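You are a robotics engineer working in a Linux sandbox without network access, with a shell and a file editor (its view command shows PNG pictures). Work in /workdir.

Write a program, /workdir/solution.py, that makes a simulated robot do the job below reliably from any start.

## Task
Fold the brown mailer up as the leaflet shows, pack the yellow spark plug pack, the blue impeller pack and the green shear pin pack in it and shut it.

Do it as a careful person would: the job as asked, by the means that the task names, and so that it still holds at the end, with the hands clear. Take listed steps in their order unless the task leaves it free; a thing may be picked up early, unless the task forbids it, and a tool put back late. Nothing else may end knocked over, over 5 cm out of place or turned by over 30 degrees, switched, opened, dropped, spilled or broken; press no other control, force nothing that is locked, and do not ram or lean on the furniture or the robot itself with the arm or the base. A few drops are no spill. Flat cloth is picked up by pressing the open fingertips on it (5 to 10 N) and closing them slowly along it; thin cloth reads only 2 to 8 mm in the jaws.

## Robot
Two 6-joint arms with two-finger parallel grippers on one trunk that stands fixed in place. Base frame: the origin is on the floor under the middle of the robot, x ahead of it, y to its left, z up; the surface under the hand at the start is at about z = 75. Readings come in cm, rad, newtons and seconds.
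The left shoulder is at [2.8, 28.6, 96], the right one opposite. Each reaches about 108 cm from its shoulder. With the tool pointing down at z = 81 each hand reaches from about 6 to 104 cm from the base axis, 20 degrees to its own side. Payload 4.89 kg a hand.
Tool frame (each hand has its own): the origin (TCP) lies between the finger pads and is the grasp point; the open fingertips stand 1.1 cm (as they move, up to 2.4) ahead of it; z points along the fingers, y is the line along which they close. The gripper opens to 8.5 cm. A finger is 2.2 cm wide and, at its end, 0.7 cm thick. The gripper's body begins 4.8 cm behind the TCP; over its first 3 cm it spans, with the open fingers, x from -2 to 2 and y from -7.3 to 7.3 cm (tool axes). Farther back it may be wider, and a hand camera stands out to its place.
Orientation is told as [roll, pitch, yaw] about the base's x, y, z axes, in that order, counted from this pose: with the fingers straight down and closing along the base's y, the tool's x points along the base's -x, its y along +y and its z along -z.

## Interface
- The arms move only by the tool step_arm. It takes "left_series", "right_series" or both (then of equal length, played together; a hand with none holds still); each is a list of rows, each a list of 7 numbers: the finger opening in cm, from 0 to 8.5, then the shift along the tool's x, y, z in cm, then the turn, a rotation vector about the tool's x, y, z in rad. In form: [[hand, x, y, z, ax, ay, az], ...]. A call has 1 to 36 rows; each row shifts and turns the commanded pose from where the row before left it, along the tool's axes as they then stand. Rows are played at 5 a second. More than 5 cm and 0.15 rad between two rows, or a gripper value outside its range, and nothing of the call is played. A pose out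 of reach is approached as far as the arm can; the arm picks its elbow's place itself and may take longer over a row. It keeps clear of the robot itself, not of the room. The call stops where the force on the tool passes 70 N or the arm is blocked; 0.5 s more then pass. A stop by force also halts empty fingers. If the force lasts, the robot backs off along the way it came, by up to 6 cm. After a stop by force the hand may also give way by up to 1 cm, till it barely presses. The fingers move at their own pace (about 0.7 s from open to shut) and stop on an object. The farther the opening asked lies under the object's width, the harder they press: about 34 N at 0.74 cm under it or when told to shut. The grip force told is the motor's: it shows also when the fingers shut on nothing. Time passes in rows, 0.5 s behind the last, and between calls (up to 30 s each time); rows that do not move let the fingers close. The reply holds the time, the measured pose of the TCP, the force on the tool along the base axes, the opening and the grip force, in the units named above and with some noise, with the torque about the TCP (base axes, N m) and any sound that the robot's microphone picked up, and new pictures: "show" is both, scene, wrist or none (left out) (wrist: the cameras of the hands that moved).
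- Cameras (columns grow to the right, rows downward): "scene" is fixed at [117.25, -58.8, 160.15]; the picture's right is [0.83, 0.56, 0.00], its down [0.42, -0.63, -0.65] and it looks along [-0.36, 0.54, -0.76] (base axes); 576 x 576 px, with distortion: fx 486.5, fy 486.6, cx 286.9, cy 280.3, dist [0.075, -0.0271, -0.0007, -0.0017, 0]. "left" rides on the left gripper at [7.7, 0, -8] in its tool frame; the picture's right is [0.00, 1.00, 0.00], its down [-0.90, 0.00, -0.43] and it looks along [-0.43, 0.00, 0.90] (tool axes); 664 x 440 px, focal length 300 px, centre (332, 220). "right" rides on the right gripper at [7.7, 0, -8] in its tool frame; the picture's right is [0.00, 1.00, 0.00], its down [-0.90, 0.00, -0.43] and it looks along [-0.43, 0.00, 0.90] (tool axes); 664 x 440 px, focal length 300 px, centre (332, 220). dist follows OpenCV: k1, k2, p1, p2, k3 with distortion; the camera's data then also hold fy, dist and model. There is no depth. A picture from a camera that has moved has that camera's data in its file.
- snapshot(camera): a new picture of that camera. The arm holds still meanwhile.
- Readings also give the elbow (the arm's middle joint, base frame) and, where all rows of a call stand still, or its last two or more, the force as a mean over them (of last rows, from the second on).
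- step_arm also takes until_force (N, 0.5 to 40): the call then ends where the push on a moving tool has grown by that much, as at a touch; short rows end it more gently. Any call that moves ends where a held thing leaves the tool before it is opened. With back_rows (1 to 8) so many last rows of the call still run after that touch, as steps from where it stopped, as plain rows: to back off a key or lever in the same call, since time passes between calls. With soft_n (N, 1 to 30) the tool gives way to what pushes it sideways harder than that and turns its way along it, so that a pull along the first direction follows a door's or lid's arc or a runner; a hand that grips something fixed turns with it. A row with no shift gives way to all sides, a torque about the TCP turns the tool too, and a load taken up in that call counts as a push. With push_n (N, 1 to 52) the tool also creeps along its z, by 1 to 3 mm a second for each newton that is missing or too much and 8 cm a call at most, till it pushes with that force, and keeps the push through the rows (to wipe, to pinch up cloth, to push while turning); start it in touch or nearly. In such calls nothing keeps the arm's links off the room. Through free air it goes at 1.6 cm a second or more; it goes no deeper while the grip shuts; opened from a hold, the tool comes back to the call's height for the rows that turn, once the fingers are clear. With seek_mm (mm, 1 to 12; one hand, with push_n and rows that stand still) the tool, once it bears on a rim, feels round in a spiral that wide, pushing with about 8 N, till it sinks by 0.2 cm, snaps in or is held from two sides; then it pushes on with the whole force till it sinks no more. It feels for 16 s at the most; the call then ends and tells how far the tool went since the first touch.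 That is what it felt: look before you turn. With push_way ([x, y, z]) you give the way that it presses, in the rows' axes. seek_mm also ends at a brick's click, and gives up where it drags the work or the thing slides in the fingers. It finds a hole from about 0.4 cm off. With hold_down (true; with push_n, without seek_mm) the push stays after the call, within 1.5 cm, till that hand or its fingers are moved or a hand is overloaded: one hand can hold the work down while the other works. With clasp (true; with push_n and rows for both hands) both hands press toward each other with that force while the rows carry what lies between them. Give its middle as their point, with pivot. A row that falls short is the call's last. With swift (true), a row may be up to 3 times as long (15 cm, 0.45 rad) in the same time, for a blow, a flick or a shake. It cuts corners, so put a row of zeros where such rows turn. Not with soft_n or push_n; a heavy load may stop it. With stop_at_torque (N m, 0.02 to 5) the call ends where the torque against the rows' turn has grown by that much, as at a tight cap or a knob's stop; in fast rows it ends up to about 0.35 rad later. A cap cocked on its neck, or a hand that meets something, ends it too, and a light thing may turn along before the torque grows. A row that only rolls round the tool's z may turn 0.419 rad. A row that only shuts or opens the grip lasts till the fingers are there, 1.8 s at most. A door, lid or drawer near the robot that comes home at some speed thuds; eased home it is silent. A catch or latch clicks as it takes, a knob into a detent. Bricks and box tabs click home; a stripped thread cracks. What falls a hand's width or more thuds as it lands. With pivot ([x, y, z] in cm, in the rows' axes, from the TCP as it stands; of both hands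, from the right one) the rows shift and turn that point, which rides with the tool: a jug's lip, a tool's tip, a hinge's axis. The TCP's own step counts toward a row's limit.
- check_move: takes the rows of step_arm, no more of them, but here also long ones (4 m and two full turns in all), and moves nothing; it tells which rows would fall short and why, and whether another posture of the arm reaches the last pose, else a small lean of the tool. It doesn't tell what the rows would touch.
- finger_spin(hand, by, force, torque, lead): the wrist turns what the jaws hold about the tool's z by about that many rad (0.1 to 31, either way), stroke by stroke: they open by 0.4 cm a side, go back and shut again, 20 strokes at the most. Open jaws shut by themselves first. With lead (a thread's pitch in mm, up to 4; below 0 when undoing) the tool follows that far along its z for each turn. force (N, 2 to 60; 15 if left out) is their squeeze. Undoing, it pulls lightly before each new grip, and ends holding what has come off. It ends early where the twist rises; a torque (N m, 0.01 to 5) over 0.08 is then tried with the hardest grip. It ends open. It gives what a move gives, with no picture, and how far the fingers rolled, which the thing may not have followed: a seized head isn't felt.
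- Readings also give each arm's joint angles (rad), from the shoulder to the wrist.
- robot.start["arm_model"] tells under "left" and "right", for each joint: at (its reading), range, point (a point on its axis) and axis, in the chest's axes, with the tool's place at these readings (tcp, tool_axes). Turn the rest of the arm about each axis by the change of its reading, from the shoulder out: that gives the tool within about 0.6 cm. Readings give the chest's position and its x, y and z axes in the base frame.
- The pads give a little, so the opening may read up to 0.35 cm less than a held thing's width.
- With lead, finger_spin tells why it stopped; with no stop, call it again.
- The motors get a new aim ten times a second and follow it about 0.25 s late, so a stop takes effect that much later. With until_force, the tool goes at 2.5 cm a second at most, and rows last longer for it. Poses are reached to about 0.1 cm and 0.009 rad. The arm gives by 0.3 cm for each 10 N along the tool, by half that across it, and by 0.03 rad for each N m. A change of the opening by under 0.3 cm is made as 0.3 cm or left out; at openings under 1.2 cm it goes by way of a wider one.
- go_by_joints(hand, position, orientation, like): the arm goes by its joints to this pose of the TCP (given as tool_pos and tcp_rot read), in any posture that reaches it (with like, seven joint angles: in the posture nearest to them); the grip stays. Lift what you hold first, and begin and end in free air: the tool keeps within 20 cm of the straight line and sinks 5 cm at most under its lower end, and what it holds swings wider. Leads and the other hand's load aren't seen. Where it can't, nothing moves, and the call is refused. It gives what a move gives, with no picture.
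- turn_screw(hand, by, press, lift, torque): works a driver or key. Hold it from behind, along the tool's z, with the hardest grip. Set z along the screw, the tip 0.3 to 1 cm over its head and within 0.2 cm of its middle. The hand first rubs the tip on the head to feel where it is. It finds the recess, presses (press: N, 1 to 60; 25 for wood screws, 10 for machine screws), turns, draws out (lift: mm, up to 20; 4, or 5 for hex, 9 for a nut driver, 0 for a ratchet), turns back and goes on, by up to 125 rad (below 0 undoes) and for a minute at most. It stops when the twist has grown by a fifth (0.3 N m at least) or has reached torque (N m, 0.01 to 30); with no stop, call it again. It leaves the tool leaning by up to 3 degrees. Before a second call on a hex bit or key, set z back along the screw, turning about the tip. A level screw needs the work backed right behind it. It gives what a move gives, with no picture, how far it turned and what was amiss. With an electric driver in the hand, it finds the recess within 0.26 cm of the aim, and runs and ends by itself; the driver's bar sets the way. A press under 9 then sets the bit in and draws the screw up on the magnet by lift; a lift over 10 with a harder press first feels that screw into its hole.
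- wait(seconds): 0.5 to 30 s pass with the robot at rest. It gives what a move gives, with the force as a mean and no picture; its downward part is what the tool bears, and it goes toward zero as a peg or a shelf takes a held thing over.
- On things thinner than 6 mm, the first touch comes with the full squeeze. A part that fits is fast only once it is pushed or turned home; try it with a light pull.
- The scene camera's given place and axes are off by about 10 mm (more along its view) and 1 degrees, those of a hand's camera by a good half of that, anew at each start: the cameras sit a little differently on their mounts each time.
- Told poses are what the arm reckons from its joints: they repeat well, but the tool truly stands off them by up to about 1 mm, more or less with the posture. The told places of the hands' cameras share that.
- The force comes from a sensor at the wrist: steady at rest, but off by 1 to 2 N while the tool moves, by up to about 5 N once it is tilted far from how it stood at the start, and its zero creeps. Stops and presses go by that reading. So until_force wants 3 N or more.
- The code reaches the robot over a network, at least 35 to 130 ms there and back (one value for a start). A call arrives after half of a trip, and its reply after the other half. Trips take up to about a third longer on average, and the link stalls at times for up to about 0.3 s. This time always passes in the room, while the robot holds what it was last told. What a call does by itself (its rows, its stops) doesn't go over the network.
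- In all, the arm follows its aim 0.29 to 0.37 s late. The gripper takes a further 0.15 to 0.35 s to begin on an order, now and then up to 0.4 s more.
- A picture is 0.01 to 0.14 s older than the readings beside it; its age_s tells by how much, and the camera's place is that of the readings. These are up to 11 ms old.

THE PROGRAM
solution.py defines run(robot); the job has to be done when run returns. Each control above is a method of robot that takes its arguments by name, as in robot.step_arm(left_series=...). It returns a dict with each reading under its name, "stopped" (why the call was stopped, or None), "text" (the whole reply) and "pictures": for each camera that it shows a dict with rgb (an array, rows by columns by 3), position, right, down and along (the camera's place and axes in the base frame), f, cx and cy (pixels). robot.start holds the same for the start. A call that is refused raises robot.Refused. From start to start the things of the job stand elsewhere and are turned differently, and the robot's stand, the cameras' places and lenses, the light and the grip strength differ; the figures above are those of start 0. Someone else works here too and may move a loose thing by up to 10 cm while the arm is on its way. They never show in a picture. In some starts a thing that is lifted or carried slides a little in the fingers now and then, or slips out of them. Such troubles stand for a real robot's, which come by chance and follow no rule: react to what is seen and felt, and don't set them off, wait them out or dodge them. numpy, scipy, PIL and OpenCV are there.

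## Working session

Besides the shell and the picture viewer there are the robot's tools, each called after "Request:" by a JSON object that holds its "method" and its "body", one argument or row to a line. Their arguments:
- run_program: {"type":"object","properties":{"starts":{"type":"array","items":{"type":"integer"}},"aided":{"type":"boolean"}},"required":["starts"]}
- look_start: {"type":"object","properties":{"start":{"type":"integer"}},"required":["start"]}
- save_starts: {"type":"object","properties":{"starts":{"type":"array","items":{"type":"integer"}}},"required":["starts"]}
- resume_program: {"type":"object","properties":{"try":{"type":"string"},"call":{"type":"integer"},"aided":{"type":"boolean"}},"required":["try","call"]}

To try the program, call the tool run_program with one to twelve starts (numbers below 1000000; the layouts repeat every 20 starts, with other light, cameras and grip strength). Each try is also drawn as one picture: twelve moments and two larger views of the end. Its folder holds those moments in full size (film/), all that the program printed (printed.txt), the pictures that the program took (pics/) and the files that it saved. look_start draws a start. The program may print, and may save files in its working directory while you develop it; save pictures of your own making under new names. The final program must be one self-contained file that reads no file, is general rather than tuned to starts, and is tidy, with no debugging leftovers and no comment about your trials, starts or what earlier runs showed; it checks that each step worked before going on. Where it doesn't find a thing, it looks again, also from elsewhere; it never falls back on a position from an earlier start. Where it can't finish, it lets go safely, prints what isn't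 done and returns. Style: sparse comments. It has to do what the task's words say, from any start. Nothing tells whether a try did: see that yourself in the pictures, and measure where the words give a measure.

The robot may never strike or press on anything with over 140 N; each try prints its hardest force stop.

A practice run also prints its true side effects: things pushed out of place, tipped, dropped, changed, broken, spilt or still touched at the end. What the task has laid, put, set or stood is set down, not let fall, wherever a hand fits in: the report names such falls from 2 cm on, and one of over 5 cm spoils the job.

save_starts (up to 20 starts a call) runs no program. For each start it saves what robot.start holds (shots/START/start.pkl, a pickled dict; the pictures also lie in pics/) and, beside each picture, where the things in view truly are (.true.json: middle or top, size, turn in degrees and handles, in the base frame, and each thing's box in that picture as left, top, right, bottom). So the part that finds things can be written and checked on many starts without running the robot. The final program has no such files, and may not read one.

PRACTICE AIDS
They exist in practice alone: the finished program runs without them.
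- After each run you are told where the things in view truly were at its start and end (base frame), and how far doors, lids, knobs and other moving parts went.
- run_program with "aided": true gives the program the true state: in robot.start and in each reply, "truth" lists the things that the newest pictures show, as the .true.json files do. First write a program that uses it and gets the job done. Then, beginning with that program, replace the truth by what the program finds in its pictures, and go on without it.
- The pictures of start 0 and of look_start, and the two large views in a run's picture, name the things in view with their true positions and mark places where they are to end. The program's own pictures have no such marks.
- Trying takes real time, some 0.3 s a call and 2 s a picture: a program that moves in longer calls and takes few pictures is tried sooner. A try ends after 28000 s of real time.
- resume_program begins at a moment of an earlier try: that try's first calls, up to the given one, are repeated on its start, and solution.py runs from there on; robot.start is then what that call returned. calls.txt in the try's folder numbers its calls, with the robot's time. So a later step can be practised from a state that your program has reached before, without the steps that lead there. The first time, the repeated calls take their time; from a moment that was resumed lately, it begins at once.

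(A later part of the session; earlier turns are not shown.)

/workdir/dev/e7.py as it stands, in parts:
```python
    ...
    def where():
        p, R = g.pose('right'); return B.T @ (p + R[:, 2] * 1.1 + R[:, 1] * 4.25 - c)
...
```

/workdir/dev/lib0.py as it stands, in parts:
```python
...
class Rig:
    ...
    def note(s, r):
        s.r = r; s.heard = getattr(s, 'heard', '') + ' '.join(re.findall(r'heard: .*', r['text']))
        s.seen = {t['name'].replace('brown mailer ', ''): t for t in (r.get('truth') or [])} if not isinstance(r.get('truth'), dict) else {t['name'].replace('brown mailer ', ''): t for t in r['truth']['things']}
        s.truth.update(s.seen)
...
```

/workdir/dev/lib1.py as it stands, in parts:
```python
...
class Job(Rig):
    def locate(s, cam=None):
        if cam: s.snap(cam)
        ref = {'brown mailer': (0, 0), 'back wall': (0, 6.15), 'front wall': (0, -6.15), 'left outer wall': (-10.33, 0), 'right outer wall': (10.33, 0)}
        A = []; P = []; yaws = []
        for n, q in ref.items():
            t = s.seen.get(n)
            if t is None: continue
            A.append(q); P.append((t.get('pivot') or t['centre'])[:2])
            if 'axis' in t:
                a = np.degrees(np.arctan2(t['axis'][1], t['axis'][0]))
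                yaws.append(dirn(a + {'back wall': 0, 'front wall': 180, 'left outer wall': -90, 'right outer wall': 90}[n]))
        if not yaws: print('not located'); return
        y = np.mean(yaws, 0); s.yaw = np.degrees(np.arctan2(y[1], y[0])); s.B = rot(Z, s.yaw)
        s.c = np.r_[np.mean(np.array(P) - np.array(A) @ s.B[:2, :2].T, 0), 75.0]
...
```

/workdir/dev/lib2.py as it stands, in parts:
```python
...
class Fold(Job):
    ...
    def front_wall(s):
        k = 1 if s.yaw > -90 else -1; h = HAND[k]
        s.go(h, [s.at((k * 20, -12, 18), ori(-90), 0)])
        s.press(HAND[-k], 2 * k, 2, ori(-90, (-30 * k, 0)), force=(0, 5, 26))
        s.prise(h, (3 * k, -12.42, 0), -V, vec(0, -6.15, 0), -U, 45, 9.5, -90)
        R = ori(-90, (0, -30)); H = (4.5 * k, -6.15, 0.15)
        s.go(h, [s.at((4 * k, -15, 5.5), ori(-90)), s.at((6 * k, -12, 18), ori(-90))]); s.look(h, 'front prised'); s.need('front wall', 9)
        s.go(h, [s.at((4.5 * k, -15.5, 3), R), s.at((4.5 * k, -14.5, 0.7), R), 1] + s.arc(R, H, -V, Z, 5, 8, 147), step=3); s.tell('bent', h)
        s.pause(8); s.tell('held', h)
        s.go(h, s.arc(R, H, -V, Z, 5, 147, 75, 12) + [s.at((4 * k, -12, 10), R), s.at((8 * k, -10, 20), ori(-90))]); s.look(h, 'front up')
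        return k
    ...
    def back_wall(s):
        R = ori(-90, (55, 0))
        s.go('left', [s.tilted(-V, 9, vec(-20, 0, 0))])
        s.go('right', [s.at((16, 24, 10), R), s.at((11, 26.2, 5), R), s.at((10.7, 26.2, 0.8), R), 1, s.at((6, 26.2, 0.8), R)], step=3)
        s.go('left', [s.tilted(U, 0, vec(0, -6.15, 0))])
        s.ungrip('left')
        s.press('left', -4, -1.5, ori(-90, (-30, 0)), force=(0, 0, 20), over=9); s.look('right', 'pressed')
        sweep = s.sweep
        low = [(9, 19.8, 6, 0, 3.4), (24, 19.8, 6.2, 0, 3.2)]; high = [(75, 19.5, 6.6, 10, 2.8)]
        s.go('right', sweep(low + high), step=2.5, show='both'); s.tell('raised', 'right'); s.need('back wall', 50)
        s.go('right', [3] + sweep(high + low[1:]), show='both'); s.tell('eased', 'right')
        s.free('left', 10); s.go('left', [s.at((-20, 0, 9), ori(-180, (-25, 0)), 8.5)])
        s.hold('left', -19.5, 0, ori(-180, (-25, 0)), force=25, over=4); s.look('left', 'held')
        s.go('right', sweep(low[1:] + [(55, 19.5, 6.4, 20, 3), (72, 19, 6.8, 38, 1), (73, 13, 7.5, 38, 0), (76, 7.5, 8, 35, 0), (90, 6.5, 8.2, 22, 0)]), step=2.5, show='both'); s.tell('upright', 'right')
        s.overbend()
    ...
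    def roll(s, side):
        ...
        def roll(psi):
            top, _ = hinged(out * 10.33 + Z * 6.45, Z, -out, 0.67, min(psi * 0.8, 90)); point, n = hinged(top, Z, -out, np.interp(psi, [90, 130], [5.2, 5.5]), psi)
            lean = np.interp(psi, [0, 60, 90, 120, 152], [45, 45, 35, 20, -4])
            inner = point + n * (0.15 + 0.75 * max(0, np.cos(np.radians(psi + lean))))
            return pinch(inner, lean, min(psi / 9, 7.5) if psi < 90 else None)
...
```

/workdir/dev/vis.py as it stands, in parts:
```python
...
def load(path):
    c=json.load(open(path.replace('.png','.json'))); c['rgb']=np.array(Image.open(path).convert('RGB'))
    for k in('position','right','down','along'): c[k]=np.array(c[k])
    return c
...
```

```bash
mkdir -p /workdir/src; cd /workdir; cat > src/a_head.py <<'E'
"""Folds the mailer, packs the three spares packs in it and shuts it.

Units are cm, degrees and newtons. The mailer's frame has its origin on the table under the middle of the base,
u to the right as seen from the front wall, v toward the lid and z up.
"""
import re

import cv2
import numpy as np
from scipy.spatial.transform import Rotation

U, V, Z = np.eye(3)
TABLE = 75.0
CARD = 0.3
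HAND = {1: 'right', -1: 'left'}


class Trouble(Exception):
    pass


def vec(*a):
    return np.array(a, float)


def unit(v):
    return np.asarray(v, float) / np.linalg.norm(v)


def rot(axis, deg):
    return cv2.Rodrigues(unit(axis) * np.radians(deg))[0]


def heading(deg):
    return vec(np.cos(np.radians(deg)), np.sin(np.radians(deg)), 0)


def wrap(deg, period=360):
    return (deg + period / 2) % period - period / 2
E
cat > src/b_see.py <<'E'


# ---------------------------------------------------------------- the die-cut blank

def die():
    """Panels as (name, parent, point on the crease, direction away from the crease, convex outline)."""
    def mirrored(half):
        return half + [(-u, v) for u, v in half[::-1]]

    panels = [('base', None, None, None, mirrored([(10.33, -6.15), (10.33, 6.15)])),
              ('front wall', 'base', (0, -6.15), -V, mirrored([(10.0, -6.15), (10.0, -12.42)])),
              ('back wall', 'base', (0, 6.15), V, mirrored([(10.0, 6.15), (10.0, 12.44)])),
              ('lid', 'back wall', (0, 12.44), V, mirrored([(9.2, 12.44), (9.2, 24.42)])),
              ('tuck flap', 'lid', (0, 24.42), V,
               mirrored([(8.85, 24.42), (8.85, 27.9), (8.6, 28.95), (7.85, 29.72), (6.8, 30.0)]))]
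    ear = [(10.0, 6.35), (15.5, 6.35), (15.5, 10.6), (13.1, 12.0), (10.0, 12.25)]
    wing = [(9.2, 12.75), (9.7, 12.85), (11.7, 13.85), (13.7, 16.3), (14.55, 17.9), (14.55, 22.0), (9.2, 23.75)]
    for k, side in HAND.items():
        for name, parent, crease, outline in [
                ('front ear', 'front wall', 10.0, [(u, -v) for u, v in ear]),
                ('back ear', 'back wall', 10.0, ear),
                ('lid wing', 'lid', 9.2, wing),
                ('outer wall', 'base', 10.33, [(10.33, -6.25), (16.63, -6.25), (16.63, 6.25), (10.33, 6.25)]),
                ('wall top', side + ' outer wall', 16.63, [(16.63, -5.8), (17.3, -5.8), (17.3, 5.8), (16.63, 5.8)]),
                ('inner wall', side + ' wall top', 17.3, [(17.3, -5.78), (23.2, -5.5), (23.2, 5.5), (17.3, 5.78)])]:
            panels.append((f'{side} {name}', parent, (k * crease, 0), k * U, [(k * u, v) for u, v in outline]))
    return panels


class Shape:
    """Convex parts; each has corners, and samples along its edges with the edges' directions."""

    def __init__(self, prisms, spacing=0.6):
        self.corners, self.samples, self.tangents = [], [], []
        for outline, low, high in prisms:
            faces = [np.array([(u, v, z) for u, v in outline], float) for z in (low, high)]
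            edges = [(a, b) for face in faces for a, b in zip(face, np.roll(face, 1, 0))]
            if high - low > 1:
                edges += list(zip(*faces))
            points, ways = [], []
            for a, b in edges:
                n = max(1, int(np.linalg.norm(b - a) / spacing))
                points += [a + (b - a) * (i + 0.5) / n for i in range(n)]
                ways += [unit(b - a)] * n
            self.corners.append(np.vstack(faces))
            self.samples.append(np.array(points))
            self.tangents.append(np.array(ways))

    def posed(self, what, state, offset=0.0):
        return [(p + offset * t if offset else p) @ R.T + o
                for p, t, (R, o) in zip(what, self.tangents, self.frames(state))]


class Mailer(Shape):
    PANELS = die()
    HINGES = [p[0] for p in PANELS[1:]]

    def __init__(self):
        super().__init__([(p[4], -CARD / 2, CARD / 2) for p in self.PANELS])

    def frames(self, state):
        frames = {}
        for name, parent, crease, out, _ in self.PANELS:
            if parent is None:
                frames[name] = (rot(Z, state['yaw']) @ rot(-V, state['roll']),
                                vec(state['x'], state['y'], TABLE + CARD / 2 + state['z']))
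            else:
                R, o = frames[parent]
                turn, point = rot(np.cross(out, Z), state[name]), vec(*crease, 0)
                frames[name] = R @ turn, o + R @ (point - turn @ point)
        return list(frames.values())

    @staticmethod
    def contrast(view):
        return view.warmth, view.card, view.table


# ---------------------------------------------------------------- pictures

class View:
    """A picture, its colours balanced on the table top and sorted into card and table."""

    def __init__(self, camera, picture):
        self.camera, self.lens = camera, picture
        self.axes = np.array([picture['right'], picture['down'], picture['along']], float)
        self.position = np.array(picture['position'], float)
        rgb = cv2.GaussianBlur(picture['rgb'].astype(np.float32), (0, 0), 0.7) + 3
        self.size = rgb.shape[:2]
        red, blue = np.log(rgb[..., 0] / rgb[..., 1]), np.log(rgb[..., 2] / rgb[..., 1])
        top = (abs(red + 0.25) < 0.16) & (abs(blue - 0.05) < 0.14) & (rgb[..., 1] > 70)
        if top.mean() > 0.02:
            rgb *= np.exp([-0.22 - np.median(red[top]), 0, 0.06 - np.median(blue[top])]).astype(np.float32)
        self.red, self.blue = np.log(rgb[..., 0] / rgb[..., 1]), np.log(rgb[..., 2] / rgb[..., 1])
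        self.light = rgb[..., 1]
        self.warmth = (self.red - self.blue - 0.12).astype(np.float32)
        self.table = (abs(self.red + 0.24) < 0.17) & (abs(self.blue - 0.07) < 0.15) & (self.light > 25)
        self.card = ((self.red > 0.1) & (self.red < 0.55) & (self.blue < -0.15) & (self.blue > -0.85)
                     & (rgb[..., 0] - rgb[..., 2] > 18))

    def mount(self, state):
        return np.array([state.get((self.camera, i), 0.0) for i in range(6)])

    def project(self, points, state):
        mount, lens = self.mount(state), self.lens
        p = (points - self.position) @ self.axes.T
        p = p + np.cross(np.radians(mount[3:]), p) + mount[:3]
        depth = np.maximum(p[..., 2], 1.0)
        x, y = p[..., 0] / depth, p[..., 1] / depth
        if lens.get('dist') is not None:
            k1, k2, p1, p2, k3 = lens['dist']
            r2 = np.minimum(x * x + y * y, 1.0)
            radial = 1 + r2 * (k1 + r2 * (k2 + r2 * k3))
            x, y = (x * radial + 2 * p1 * x * y + p2 * (r2 + 2 * x * x),
                    y * radial + p1 * (r2 + 2 * y * y) + 2 * p2 * x * y)
        return np.stack([lens['cx'] + lens['f'] * x, lens['cy'] + lens.get('fy', lens['f']) * y], -1) - 0.5

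    def silhouette(self, shape, state, scale=1):
        mask = np.zeros((int(self.size[0] * scale), int(self.size[1] * scale)), np.uint8)
        for corners in shape.posed(shape.corners, state):
            pixels = np.clip((self.project(corners, state) + 0.5) * scale - 0.5, -4000, 4000)
            cv2.fillConvexPoly(mask, cv2.convexHull(np.round(pixels * 16).astype(np.int32)), 1, shift=4)
        return mask


def sample(image, pixels, smooth=False):
    if image.dtype == bool:
        image = image.view(np.uint8)
    pixels = pixels.astype(np.float32).reshape(len(pixels), -1, 2)
    return cv2.remap(image, pixels, None, cv2.INTER_LINEAR if smooth else cv2.INTER_NEAREST)


def outline_offsets(view, shape, state, reach):
    """The samples on the shape's silhouette, their outward normals, and how far out the seen outline lies."""
    points = np.vstack(shape.posed(shape.samples, state))
    pixels = view.project(points, state)
    along = view.project(np.vstack(shape.posed(shape.samples, state, 0.1)), state) - pixels
    normals = along[:, ::-1] * (1, -1) / (np.linalg.norm(along, axis=1, keepdims=True) + 1e-9)
    mask = view.silhouette(shape, state, 3)
    probes = pixels[:, None] + normals[:, None] * vec(-4, -2, -0.7, 0.7, 2, 4)[:, None]
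    covered = sample(mask, (probes + 0.5) * 3 - 0.5) > 0
    flip = covered[:, 3]
    normals[flip], covered[flip] = -normals[flip], covered[flip, ::-1]
    framed = np.all((pixels > 4) & (pixels < np.array(view.size[::-1]) - 5), 1)
    index = np.flatnonzero(framed & covered[:, 1] & covered[:, 2] & ~covered[:, 3:].any(1)
                           & ((points - view.position) @ view.axes[2] > 5))
    if not len(index):
        return index, normals[index], np.zeros(0), np.zeros(0, bool)
    steps = np.arange(-reach - 3, reach + 5.0)
    probes = pixels[index, None] + normals[index, None] * steps[:, None]
    tone, inner, outer = shape.contrast(view)
    tone, inner, outer = sample(tone, probes, True), sample(inner, probes) > 0, sample(outer, probes) > 0
    a, b = tone[:, 3:-4], tone[:, 4:-3]
    crossing = (a > 0) & (b <= 0) & (inner[:, 1:-6] | inner[:, :-7]) & (outer[:, 6:-1] | outer[:, 7:])
    offsets = np.where(crossing, steps[3:-4] + a / np.maximum(a - b, 1e-6), np.inf)
    offsets = offsets[np.arange(len(index)), abs(offsets).argmin(1)]
    # where the outside is seen just inside the outline, or the outline is found, the sample tells something
    telling = np.isfinite(offsets) | outer[:, reach]
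    return index, normals[index], offsets, telling


def fit(views, shape, state, spread, reaches=(24, 16, 10, 6, 4, 3, 3)):
    """Moves the entries of state that spread names till the shape's outline lies on the pictures.

    Returns the new state, the uncertainty of each entry, and the count and share of samples that agree.
    """
    names, state = list(spread), dict(state)
    prior, sigma = np.array([state.get(n, 0.0) for n in names]), np.array([spread[n] for n in names], float)
    values = prior.copy()
    for reach in reaches:
        state.update(zip(names, values))
        H, g, agree, told = np.diag(sigma ** -2), (prior - values) / sigma ** 2, 0, 0
        points = np.vstack(shape.posed(shape.samples, state))
        trials = [{**state, n: state[n] + 0.02} for n in names]
        moved = [points if isinstance(n, tuple) else np.vstack(shape.posed(shape.samples, t))
                 for n, t in zip(names, trials)]
        for view in views:
            index, normals, offsets, telling = outline_offsets(view, shape, state, reach)
            agree, told = agree + np.sum(abs(offsets) < 2), told + telling.sum()
            found = np.isfinite(offsets)
            if found.sum() < 3:
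                continue
            index, normals, offsets = index[found], normals[found], offsets[found]
            here = view.project(points[index], state)
            J = np.stack([np.sum((view.project(p[index], t) - here) * normals, 1) / 0.02
                          for p, t in zip(moved, trials)], 1)
            noise = max(1.0, reach / 3)
            weights = 1 / (1 + (offsets / noise) ** 2) / noise ** 2 / max(1.0, len(index) / 50)
            H += J.T @ (J * weights[:, None])
            g += J.T @ (weights * offsets)
        values = values + np.linalg.solve(H, g)
    state.update(zip(names, values))
    return state, dict(zip(names, np.sqrt(np.diag(np.linalg.inv(H))))), agree, agree / max(told, 1)
E
cat > dev/vt.py <<'E'
import sys, json, glob, pickle, time; sys.path.insert(0,'dev')
exec(open('src/a_head.py').read()+open('src/b_see.py').read())
import vis
np.set_printoptions(precision=2, suppress=True, linewidth=200)
M=Mailer()
def flat(x,y,yaw): return dict(x=x,y=y,yaw=yaw,z=0,roll=0,**{h:0.0 for h in M.HINGES})
def true_pose(things):
    T={t['name'].replace('brown mailer ',''):t for t in things}
    ref = {'brown mailer': (0, 0), 'back wall': (0, 6.15), 'front wall': (0, -6.15), 'left outer wall': (-10.33, 0), 'right outer wall': (10.33, 0)}
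    A=[];P=[];yaws=[]
    for n,q in ref.items():
        t=T.get(n)
        if t is None: continue
        A.append(q); P.append((t.get('pivot') or t['centre'])[:2])
        if 'axis' in t:
            yaws.append(heading(np.degrees(np.arctan2(t['axis'][1], t['axis'][0])) + {'back wall': 0, 'front wall': 180, 'left outer wall': -90, 'right outer wall': 90}[n]))
    y=np.mean(yaws,0); yaw=np.degrees(np.arctan2(y[1],y[0])); c=np.mean(np.array(P)-np.array(A)@rot(Z,yaw)[:2,:2].T,0)
    s=flat(c[0],c[1],yaw)
    for h in M.HINGES:
        if h in T: s[h]=T[h]['now']
    return s
def start(n):
    d=pickle.load(open(f'shots/{n}/start.pkl','rb')); th=[]
    for c in ('scene','left','right'): th+=json.load(open(f'shots/{n}/pics/000_{c}.true.json'))['things']
    return d,th
def mounts(cams,t=0.6,r=0.6): return {(c,i):(t if i<3 else r) for c in cams for i in range(6)}
def draw(view,shape,state,reach=3,k=1):
    im=cv2.resize(view.lens['rgb'],None,fx=k,fy=k,interpolation=cv2.INTER_CUBIC).copy()
    idx,n,o,t=outline_offsets(view,shape,state,reach); p=view.project(np.vstack(shape.posed(shape.samples,state)),state)[idx]
    for q,oo,tt in zip(p,o,t): cv2.circle(im,tuple(np.round(((q+0.5)*k-0.5)*16).astype(int).tolist()),16,(0,255,0) if abs(oo)<2 else (255,0,0) if tt else (255,255,0),-1,shift=4)
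    return im
def save(ims,path='v/a.png',cols=2):
    h=max(i.shape[0] for i in ims); w=max(i.shape[1] for i in ims); S=np.zeros((h*((len(ims)+cols-1)//cols),w*cols,3),np.uint8)
    for k,i in enumerate(ims): S[k//cols*h:k//cols*h+i.shape[0],k%cols*w:k%cols*w+i.shape[1]]=i
    cv2.imwrite(path,S[...,::-1])
E
cat > dev/t1.py <<'E'
exec(open('dev/vt.py').read())
ppc=24; u,v=np.meshgrid(np.arange(-25,25,1/ppc),np.arange(31,-14,-1/ppc)); acc=np.zeros(u.shape+(3,)); W=np.zeros(u.shape)
for n in range(20):
    d,th=start(n); s=true_pose(th)
    for c in ('left','right','scene'):
        w=View(c,d['pictures'][c]); t=time.time()
        f,sg,a,sh=fit([w],M,s,mounts([c],1,1))
        print(n,c,w.mount(f),np.array(list(sg.values())),a,round(sh,2),round(time.time()-t,2))
        if a>120 and c!='scene':
            P=vec(s['x'],s['y'],75.3)+np.stack([u,v,0*u],-1)@rot(Z,s['yaw']).T
            q=w.project(P,f).astype(np.float32); ok=cv2.remap((cv2.morphologyEx((w.card|w.table).view(np.uint8),cv2.MORPH_CLOSE,np.ones((7,7),np.uint8))),q,None,0)
            acc+=cv2.remap(w.lens['rgb'],q,None,cv2.INTER_CUBIC)*ok[...,None]; W+=ok
im=(acc/np.maximum(W,1)[...,None]).astype(np.uint8); np.save('v/die.npy',im)
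for p in M.PANELS:
    cv2.polylines(im,[np.array([((a+25)*ppc*16,(31-b)*ppc*16) for a,b in p[4]],np.int32)],True,(255,0,0),1,shift=4)
cv2.imwrite('v/a.png',im[...,::-1])
E
python dev/t1.py
```

```text
0 left [ 0.02  0.44  0.57  0.65 -0.12  0.1 ] [0.2  0.25 0.23 0.22 0.21 0.15] 264 1.0 0.03
0 right [ 0.05  0.21 -0.46  0.12  0.42 -0.38] [0.18 0.18 0.08 0.22 0.23 0.12] 290 0.96 0.03
0 scene [-0.86  0.76 -0.99 -0.68  0.04  1.44] [0.53 0.67 0.21 0.36 0.29 0.21] 398 0.98 0.04
1 left [ 0.06  0.17  0.33  0.86 -0.02  0.1 ] [0.26 0.2  0.11 0.27 0.32 0.11] 251 0.99 0.03
1 right [ 0.82 -0.11 -1.46 -0.14 -1.05 -0.5 ] [0.22 0.26 0.26 0.31 0.39 0.31] 87 1.0 0.03
1 scene [ 0.02 -0.08 -0.82  0.54  0.69  0.9 ] [0.77 0.68 0.44 0.32 0.37 0.25] 114 0.81 0.03
2 left [-0.31  0.02  0.7   0.74 -0.07 -0.45] [0.29 0.34 0.13 0.53 0.36 0.2 ] 155 0.99 0.03
2 right [-0.65  0.89 -0.16  0.07 -0.29 -0.51] [0.28 0.34 0.32 0.46 0.45 0.31] 104 0.97 0.03
2 scene [ 0.71  1.15 -2.62  0.31  0.86 -0.22] [0.36 0.36 0.15 0.23 0.21 0.22] 347 0.98 0.03
3 left [-0.09  0.54 -1.23  0.48 -0.22  0.22] [0.19 0.12 0.05 0.17 0.24 0.09] 267 0.95 0.03
3 right [-0.23 -0.78  0.74 -0.87 -0.01  0.11] [0.36 0.4  0.35 0.47 0.53 0.35] 101 0.97 0.03
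3 scene [-0.54 -0.29 -0.45  0.49  0.16 -0.07] [0.61 0.63 0.43 0.21 0.21 0.2 ] 314 0.99 0.03
4 left [ 0.33  1.04 -0.51  0.69 -0.34  0.37] [0.2  0.23 0.11 0.34 0.25 0.12] 212 1.0 0.03
4 right [ 0.57 -0.09 -2.08 -0.79 -0.83 -0.74] [0.28 0.32 0.28 0.37 0.4  0.29] 108 1.0 0.03
4 scene [-0.88  0.46 -1.43  1.06 -0.03  0.59] [0.52 0.52 0.21 0.28 0.28 0.19] 350 0.9 0.03
5 left [ 0.73  0.87 -0.7   0.44 -0.22 -0.72] [0.31 0.26 0.08 0.33 0.36 0.14] 258 0.99 0.03
5 right [-0.61  0.37 -0.54  0.28 -0.19 -0.08] [0.33 0.49 0.4  0.54 0.64 0.46] 35 0.85 0.03
5 scene [-0.14  0.7  -0.76  1.15  0.34  0.33] [0.48 0.52 0.2  0.31 0.27 0.23] 328 0.96 0.03
6 left [ 0.47  0.18  0.11  0.17 -1.42 -0.11] [0.16 0.29 0.13 0.4  0.24 0.12] 198 0.93 0.03
6 right [ 0.02  0.54 -0.43  0.32  0.83  0.17] [0.26 0.29 0.27 0.37 0.37 0.23] 93 0.94 0.03
6 scene [ 0.54 -0.34 -1.02 -0.29 -0.5  -0.15] [0.5  0.46 0.28 0.23 0.25 0.13] 311 0.99 0.03
7 left [ 0.19  0.43 -0.46  0.7  -0.2  -0.63] [0.26 0.23 0.14 0.32 0.35 0.14] 203 0.97 0.03
7 right [-0.02  0.59 -1.58  0.19  0.02 -0.74] [0.25 0.29 0.21 0.37 0.33 0.22] 153 0.99 0.03
7 scene [ 0.88  0.9  -0.93  0.03 -0.71  0.07] [0.52 0.61 0.29 0.32 0.27 0.16] 354 0.98 0.03
8 left [ 0.76  0.78  0.08  0.47 -0.16  0.26] [0.19 0.15 0.1  0.25 0.27 0.11] 189 0.94 0.03
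8 right [-0.5   0.75 -0.46  0.29 -0.01 -0.32] [0.21 0.2  0.17 0.26 0.32 0.18] 151 0.97 0.03
8 scene [ 0.41  0.78 -0.75 -0.46  0.92 -0.16] [0.79 0.78 0.53 0.24 0.25 0.25] 305 0.97 0.03
9 left [ 0.19  0.91 -0.53  0.24  0.13 -0.04] [0.3  0.34 0.11 0.49 0.4  0.2 ] 166 0.97 0.03
9 right [ 0.05  0.22 -0.26  0.22  0.86 -0.74] [0.28 0.28 0.21 0.46 0.45 0.21] 124 0.98 0.03
9 scene [ 0.1   0.1  -2.17  0.54  0.72  0.06] [0.5  0.57 0.34 0.24 0.22 0.19] 304 0.99 0.03
10 left [ 0.24  0.75 -0.86  0.82 -0.39  0.1 ] [0.28 0.2  0.12 0.29 0.37 0.13] 205 0.95 0.03
10 right [ 0.02  0.1  -0.15 -0.65  0.56 -0.08] [0.45 0.63 0.47 0.59 0.65 0.58] 31 1.0 0.03
10 scene [-0.59 -0.13  0.22  0.66 -0.6  -0.25] [0.58 0.6  0.41 0.21 0.2  0.2 ] 324 0.99 0.03
11 left [-0.02  0.42 -1.38  0.28  0.05  0.26] [0.27 0.17 0.06 0.23 0.33 0.1 ] 242 0.97 0.03
11 right [ 0.48 -0.22  0.3  -0.75 -0.71 -0.67] [0.29 0.36 0.23 0.44 0.38 0.22] 114 0.96 0.03
11 scene [-0.46 -0.35  0.17  0.93  1.47 -0.16] [0.42 0.48 0.3  0.21 0.19 0.15] 269 0.99 0.03
12 left [-0.02 -0.13  0.15 -0.64 -0.32 -0.1 ] [0.25 0.31 0.1  0.42 0.29 0.14] 226 1.0 0.03
12 right [ 0.03  0.35  0.21  0.3   0.11 -0.17] [0.29 0.44 0.33 0.47 0.41 0.32] 72 0.99 0.03
12 scene [ 0.29 -0.12 -0.34 -0.34  1.24  0.52] [0.64 0.61 0.39 0.2  0.21 0.22] 328 1.0 0.03
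13 left [ 0.62  0.65 -1.11  0.1  -0.99 -0.82] [0.29 0.32 0.1  0.4  0.33 0.16] 243 0.98 0.03
13 right [-0.18  0.92 -1.08 -0.57  0.68 -1.15] [0.23 0.38 0.28 0.57 0.4  0.3 ] 66 0.88 0.03
13 scene [-0.4   0.79 -0.35  0.25  0.15 -0.41] [0.44 0.46 0.18 0.29 0.26 0.24] 298 0.99 0.03
14 left [-0.41  0.83 -1.61  0.32 -0.63 -0.16] [0.28 0.29 0.07 0.42 0.35 0.15] 210 0.98 0.03
14 right [-0.99  0.66 -0.49  0.26  0.33 -0.39] [0.27 0.27 0.24 0.37 0.36 0.19] 109 0.96 0.03
14 scene [-0.2   0.12  0.43  1.19 -0.16 -0.31] [0.48 0.48 0.24 0.22 0.21 0.21] 329 0.98 0.03
15 left [ 0.16  0.48 -0.48  0.42  0.52  0.29] [0.21 0.26 0.14 0.37 0.27 0.13] 230 0.99 0.03
15 right [-0.44 -0.72  0.62 -0.21 -0.74  0.15] [0.26 0.36 0.22 0.4  0.31 0.22] 187 0.97 0.03
15 scene [-1.04 -0.49 -1.95  1.35  0.28  0.09] [0.52 0.5  0.31 0.21 0.22 0.13] 283 0.98 0.03
16 left [ 0.22  0.51 -0.2   0.46 -0.15 -0.15] [0.22 0.16 0.05 0.22 0.28 0.1 ] 260 0.97 0.03
16 right [-0.63  1.19 -0.28 -0.04  0.55 -0.86] [0.29 0.3  0.24 0.41 0.36 0.19] 114 0.97 0.03
16 scene [-0.12  0.01 -1.29  0.19  0.5  -0.17] [0.91 0.84 0.61 0.25 0.27 0.23] 171 0.9 0.04
17 left [-0.06 -0.11  1.07 -0.73 -0.49 -0.92] [0.21 0.23 0.08 0.34 0.28 0.12] 225 0.96 0.03
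17 right [-0.91  1.05 -0.    0.46  0.54 -0.46] [0.25 0.34 0.27 0.46 0.33 0.2 ] 125 0.95 0.03
17 scene [ 0.57  0.28 -0.81  1.27  0.12 -0.85] [0.67 0.66 0.36 0.23 0.22 0.21] 336 0.99 0.03
18 left [-0.15  0.87 -0.78  0.33 -0.33  0.02] [0.26 0.23 0.14 0.26 0.3  0.14] 262 0.99 0.03
18 right [-0.35 -0.41 -0.47 -0.52 -0.5  -0.08] [0.39 0.3  0.36 0.34 0.64 0.29] 75 1.0 0.03
18 scene [ 0.67  0.33  0.39  0.38 -0.1   1.09] [0.47 0.59 0.22 0.31 0.25 0.18] 320 0.97 0.03
19 left [-0.08 -0.04 -0.21 -0.07 -0.03 -0.53] [0.2  0.26 0.07 0.39 0.26 0.13] 211 0.99 0.03
19 right [-0.81  0.8  -0.2  -0.11  0.37 -0.68] [0.25 0.38 0.28 0.49 0.35 0.24] 93 0.93 0.03
19 scene [ 1.19 -0.66 -1.49  0.22 -0.1  -0.49] [0.7  0.61 0.35 0.24 0.28 0.16] 305 0.99 0.03
```

View /workdir/v/a.png

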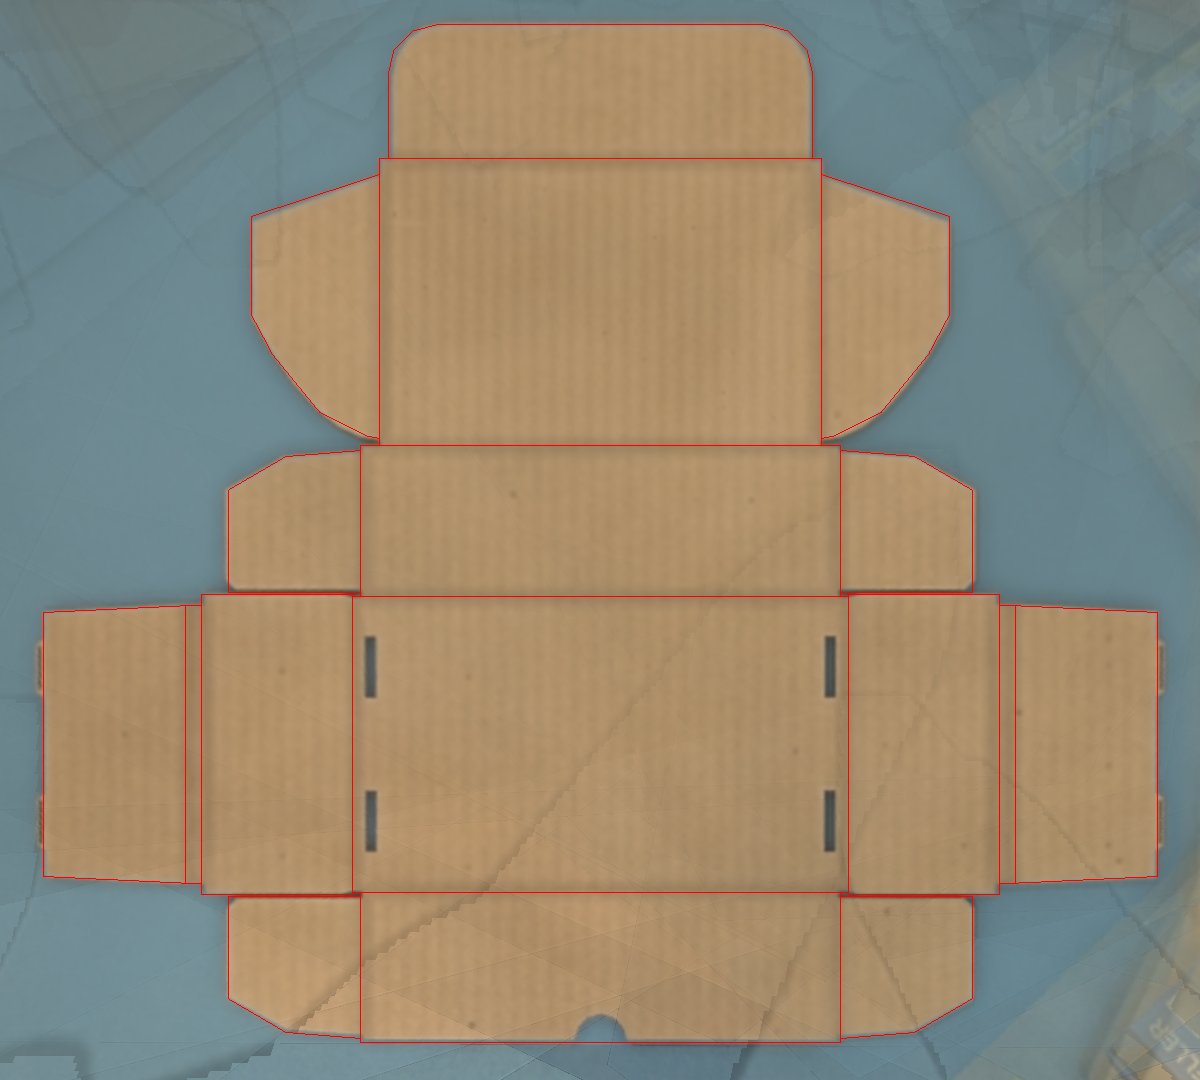

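```bash
cd /workdir; cat > dev/t2.py <<'E'
exec(open('dev/vt.py').read())
src=open('src/b_see.py').read()
base=outline_offsets
for bias in (0,0.3,0.6,0.9,1.2):
    def outline_offsets(*a):
        i,n,o,t=base(*a); return i,n,o-bias,t
    ms=[];rs=[];per={}
    for n in range(20):
        d,th=start(n); s=true_pose(th)
        for c in ('left','right'):
            w=View(c,d['pictures'][c]); f,sg,a,sh=fit([w],M,s,mounts([c],1,1))
            if a>120:
                ms.append(w.mount(f)); i,nn,o,t=outline_offsets(w,M,f,3); ok=abs(o)<2.5; rs+=list(o[ok])
                S=np.vstack(M.samples)[i][ok]; T=np.vstack(M.tangents)[i][ok]
                dist=(np.vstack(M.posed(M.samples,f))[i][ok]-w.position)@w.axes[2]
                for p,oo,dd in zip(S,o[ok],dist): per.setdefault((round(abs(p[0])/1.5)*1.5,round(p[1]/1.5)*1.5),[]).append(oo*dd/300)
    print(bias,np.mean(ms,0),np.std(ms,0),np.mean(rs),np.std(rs))
    if bias==0.6: print({k:round(float(np.mean(v)),2) for k,v in sorted(per.items()) if len(v)>15})
d,th=start(3)
print({t['name'].replace('brown mailer ',''):(np.array(t['centre'])-[52.92,18.66,75])@rot(Z,-89.5) for t in th if 'mailer' in t['name'] and 'centre' in t})
E
python dev/t2.py
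```

```text
0 [ 0.04  0.45 -0.35  0.3  -0.17 -0.21] [0.37 0.42 0.69 0.38 0.47 0.39] 0.12786616472373416 0.7600060598246763
0.3 [ 0.03  0.44 -0.29  0.31 -0.16 -0.2 ] [0.34 0.39 0.69 0.37 0.46 0.38] 0.06918779932723977 0.7310727210507082
0.6 [ 0.04  0.4  -0.26  0.31 -0.22 -0.16] [0.27 0.35 0.72 0.37 0.38 0.37] 0.002348426159188732 0.7146647824288997
{(0.0, 30.0): 0.04, (1.5, 30.0): 0.04, (3.0, -12.0): -0.05, (3.0, 30.0): 0.04, (4.5, 30.0): 0.04, (6.0, -12.0): -0.06, (6.0, 30.0): 0.04, (7.5, 30.0): -0.05, (9.0, -12.0): -0.08, (9.0, 24.0): 0.0, (9.0, 25.5): -0.16, (9.0, 27.0): -0.18, (9.0, 28.5): -0.15, (10.5, -12.0): -0.12, (10.5, 12.0): -0.03, (10.5, 13.5): 0.12, (10.5, 24.0): -0.06, (12.0, -12.0): -0.09, (12.0, 12.0): -0.02, (12.0, 13.5): 0.01, (12.0, 15.0): 0.05, (12.0, 22.5): -0.1, (13.5, -12.0): -0.07, (13.5, 12.0): 0.01, (13.5, 15.0): 0.03, (13.5, 16.5): -0.02, (13.5, 22.5): -0.14, (15.0, -10.5): -0.0, (15.0, -9.0): 0.05, (15.0, -7.5): 0.05, (15.0, -6.0): -0.06, (15.0, 6.0): -0.03, (15.0, 7.5): 0.1, (15.0, 9.0): 0.11, (15.0, 10.5): 0.07, (15.0, 18.0): -0.01, (15.0, 19.5): -0.04, (15.0, 21.0): -0.05, (15.0, 22.5): -0.18, (16.5, -6.0): -0.03, (16.5, 6.0): 0.0, (18.0, -6.0): 0.01, (18.0, 6.0): 0.03, (19.5, -6.0): 0.02, (19.5, 6.0): 0.03, (21.0, -6.0): 0.02, (21.0, 6.0): 0.02, (22.5, -6.0): 0.01, (22.5, -4.5): 0.06, (22.5, -3.0): 0.23, (22.5, -1.5): 0.05, (22.5, 0.0): 0.01, (22.5, 1.5): 0.07, (22.5, 3.0): 0.25, (22.5, 4.5): 0.09, (22.5, 6.0): 0.0}
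0.9 [ 0.02  0.38 -0.2   0.32 -0.2  -0.15] [0.27 0.33 0.71 0.36 0.39 0.36] -0.05724575141603507 0.7224503006485438
1.2 [ 0.    0.36 -0.13  0.32 -0.19 -0.15] [0.28 0.31 0.72 0.35 0.41 0.36] -0.1189952447178364 0.7474239919139908
{'brown mailer': array([-0.04, -0.02,  0.1 ]), 'back wall': array([0.04, 9.28, 0.1 ]), 'right outer wall': array([13.46, -0.04,  0.1 ]), 'front wall': array([-0.02, -9.32,  0.1 ]), 'right back ear': array([12.74,  9.17,  0.1 ]), 'right wall top': array([16.96, -0.07,  0.1 ]), 'right front ear': array([12.68, -9.23,  0.1 ]), 'left outer wall': array([-13.54,  -0.  ,   0.1 ]), 'right inner wall': array([20.36,  0.  ,  0.1 ]), 'lid': array([ 0.02, 18.48,  0.1 ]), 'left back ear': array([-12.76,   9.19,   0.1 ])}
```

```bash
cd /workdir; python - <<'E'
s=open('src/b_see.py').read()
s=s.replace("mirrored([(8.85, 24.42), (8.85, 27.9), (8.6, 28.95), (7.85, 29.72), (6.8, 30.0)])","mirrored([(8.7, 24.42), (8.7, 27.9), (8.45, 28.95), (7.75, 29.72), (6.7, 30.02)])")
s=s.replace("ear = [(10.0, 6.35), (15.5, 6.35), (15.5, 10.6), (13.1, 12.0), (10.0, 12.25)]","ear = [(10.0, 6.35), (15.55, 6.35), (15.55, 10.6), (13.1, 11.97), (10.0, 12.2)]")
s=s.replace("wing = [(9.2, 12.75), (9.7, 12.85), (11.7, 13.85), (13.7, 16.3), (14.55, 17.9), (14.55, 22.0), (9.2, 23.75)]","wing = [(9.2, 12.62), (11.7, 13.8), (13.7, 16.3), (14.5, 17.9), (14.5, 21.85), (9.2, 23.65)]")
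s=s.replace("(23.2, -5.5), (23.2, 5.5)","(23.3, -5.5), (23.3, 5.5)")
s=s.replace("steps[3:-4] + a / np.maximum(a - b, 1e-6), np.inf)","steps[3:-4] + a / np.maximum(a - b, 1e-6) - HALO, np.inf)")
s=s.replace("# ---------------------------------------------------------------- pictures\n","# ---------------------------------------------------------------- pictures\n\nHALO = 0.6  # pixels by which blur widens a bright outline\n\n")
open('src/b_see.py','w').write(s)
E
cat > dev/t3.py <<'E'
exec(open('dev/vt.py').read())
d,th=start(3); s0=true_pose(th)
L=pickle.load(open('runs/043_start3/log.pkl','rb'))
cal={}
vs=[View(c,d['pictures'][c]) for c in ('left','right')]
# calibrate each hand with truth, over its looks
for h in ('left','right'):
    H=np.diag([1/0.36]*6); x=np.zeros(6)
    f,sg,a,sh=fit([View(h,d['pictures'][h])],M,s0,mounts([h])); cal.update({k:f[k] for k in mounts([h])})
ims=[]; last=s0
for tag,h,t,seen,pic in L:
    try: s=true_pose([dict(v,name=k) for k,v in seen.items()])
    except Exception: continue
    for k in M.HINGES:
        if k not in seen: s[k]=last[k]
    last=s; w=View(h,pic)
    g={**s,**cal}; g['x']+=0.6; g['y']-=0.5; g['yaw']+=3
    for k in M.HINGES:
        if abs(g[k])>3: g[k]+=4
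    sp=dict(x=1,y=1,yaw=4,**{k:(6 if abs(s[k])>3 else 1) for k in M.HINGES})
    t0=time.time(); f,sg,a,sh=fit([w],M,g,sp)
    print(tag,h,np.array([f[k]-s[k] for k in ('x','y','yaw')]),np.array([sg[k] for k in ('x','y','yaw')]),a,round(sh,2),{k:(round(f[k]-s[k]),round(sg[k],1)) for k in M.HINGES if abs(s[k])>3},round(time.time()-t0,2))
    ims.append(draw(w,M,f))
save(ims,cols=3)
E
python dev/t3.py | sed 's/np.float64//g'
```

```text
front prised right [-0.31  0.06 -0.6 ] [0.04 0.04 0.11] 158 0.98 {'front wall': (1, (0.8))} 0.12
front up right [-0.19  0.1  -0.58] [0.03 0.06 0.13] 167 0.99 {'front wall': (0, (3.0)), 'right front ear': (1, (1.2)), 'left front ear': (1, (1.3))} 0.12
pressed right [-0.03  0.11  0.83] [0.28 0.41 1.27] 43 0.9 {'front wall': (4, (6.0)), 'back wall': (0, (0.6)), 'lid': (0, (1.0)), 'right front ear': (4, (6.0)), 'left front ear': (4, (6.0))} 0.11
held left [-0.03  0.09 -0.08] [0.03 0.03 0.08] 82 1.0 {'front wall': (4, (5.4)), 'back wall': (-2, (1.4)), 'right front ear': (-2, (1.2)), 'left front ear': (4, (6.0))} 0.11
back up right [-0.22  0.3  -0.49] [0.06 0.08 0.17] 179 0.93 {'front wall': (1, (0.5)), 'back wall': (0, (0.6)), 'right front ear': (1, (0.7)), 'left front ear': (2, (1.4)), 'left back ear': (-1, (1.5))} 0.11
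ears right [-0.08  0.27 -0.9 ] [0.03 0.06 0.12] 153 0.84 {'front wall': (5, (5.9)), 'back wall': (1, (0.7)), 'right front ear': (4, (6.0)), 'left front ear': (5, (5.8)), 'left back ear': (0, (1.2))} 0.12
ears left [0.19 0.03 0.75] [0.03 0.05 0.12] 136 0.89 {'front wall': (4, (5.9)), 'back wall': (1, (0.6)), 'right front ear': (4, (5.7)), 'right back ear': (1, (3.7)), 'left front ear': (4, (6.0)), 'left back ear': (4, (6.0))} 0.12
side left [-0.03 -0.05  0.35] [0.07 0.04 0.24] 100 0.99 {'front wall': (1, (0.5)), 'back wall': (0, (0.5)), 'right front ear': (4, (6.0)), 'right back ear': (4, (6.0)), 'left front ear': (4, (6.0)), 'left back ear': (4, (6.0)), 'left outer wall': (1, (0.4)), 'left wall top': (-3, (4.5)), 'left inner wall': (-2, (4.8))} 0.12
side right [ 0.08  0.37 -0.18] [0.1  0.05 0.23] 57 0.97 {'front wall': (1, (0.9)), 'back wall': (1, (0.8)), 'right front ear': (4, (6.0)), 'right back ear': (5, (5.9)), 'right outer wall': (1, (0.5)), 'right wall top': (4, (6.0)), 'right inner wall': (4, (6.0)), 'left front ear': (4, (6.0)), 'left back ear': (4, (6.0)), 'left outer wall': (4, (6.0)), 'left wall top': (4, (6.0)), 'left inner wall': (4, (6.0))} 0.11
done left [0.15 0.07 0.15] [0.02 0.06 0.16] 156 1.0 {'front wall': (5, (6.0)), 'back wall': (0, (0.6)), 'right front ear': (4, (6.0)), 'right back ear': (4, (6.0)), 'right outer wall': (1, (0.6)), 'right wall top': (5, (5.8)), 'right inner wall': (4, (6.0)), 'left front ear': (4, (6.0)), 'left back ear': (4, (6.0)), 'left outer wall': (0, (0.8)), 'left wall top': (4, (3.4)), 'left inner wall': (-1, (3.8))} 0.12
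end right [ 0.21  0.22 -2.94] [0.11 0.06 0.25] 105 0.95 {'front wall': (4, (6.0)), 'back wall': (0, (0.9)), 'lid': (5, (1.0)), 'right front ear': (4, (6.0)), 'right back ear': (4, (5.8)), 'right lid wing': (4, (6.0)), 'right outer wall': (4, (6.0)), 'right wall top': (4, (6.0)), 'right inner wall': (4, (6.0)), 'left front ear': (4, (6.0)), 'left back ear': (4, (6.0)), 'left lid wing': (5, (1.5)), 'left outer wall': (18, (1.8)), 'left wall top': (7, (5.8)), 'left inner wall': (4, (6.0))} 0.12
```

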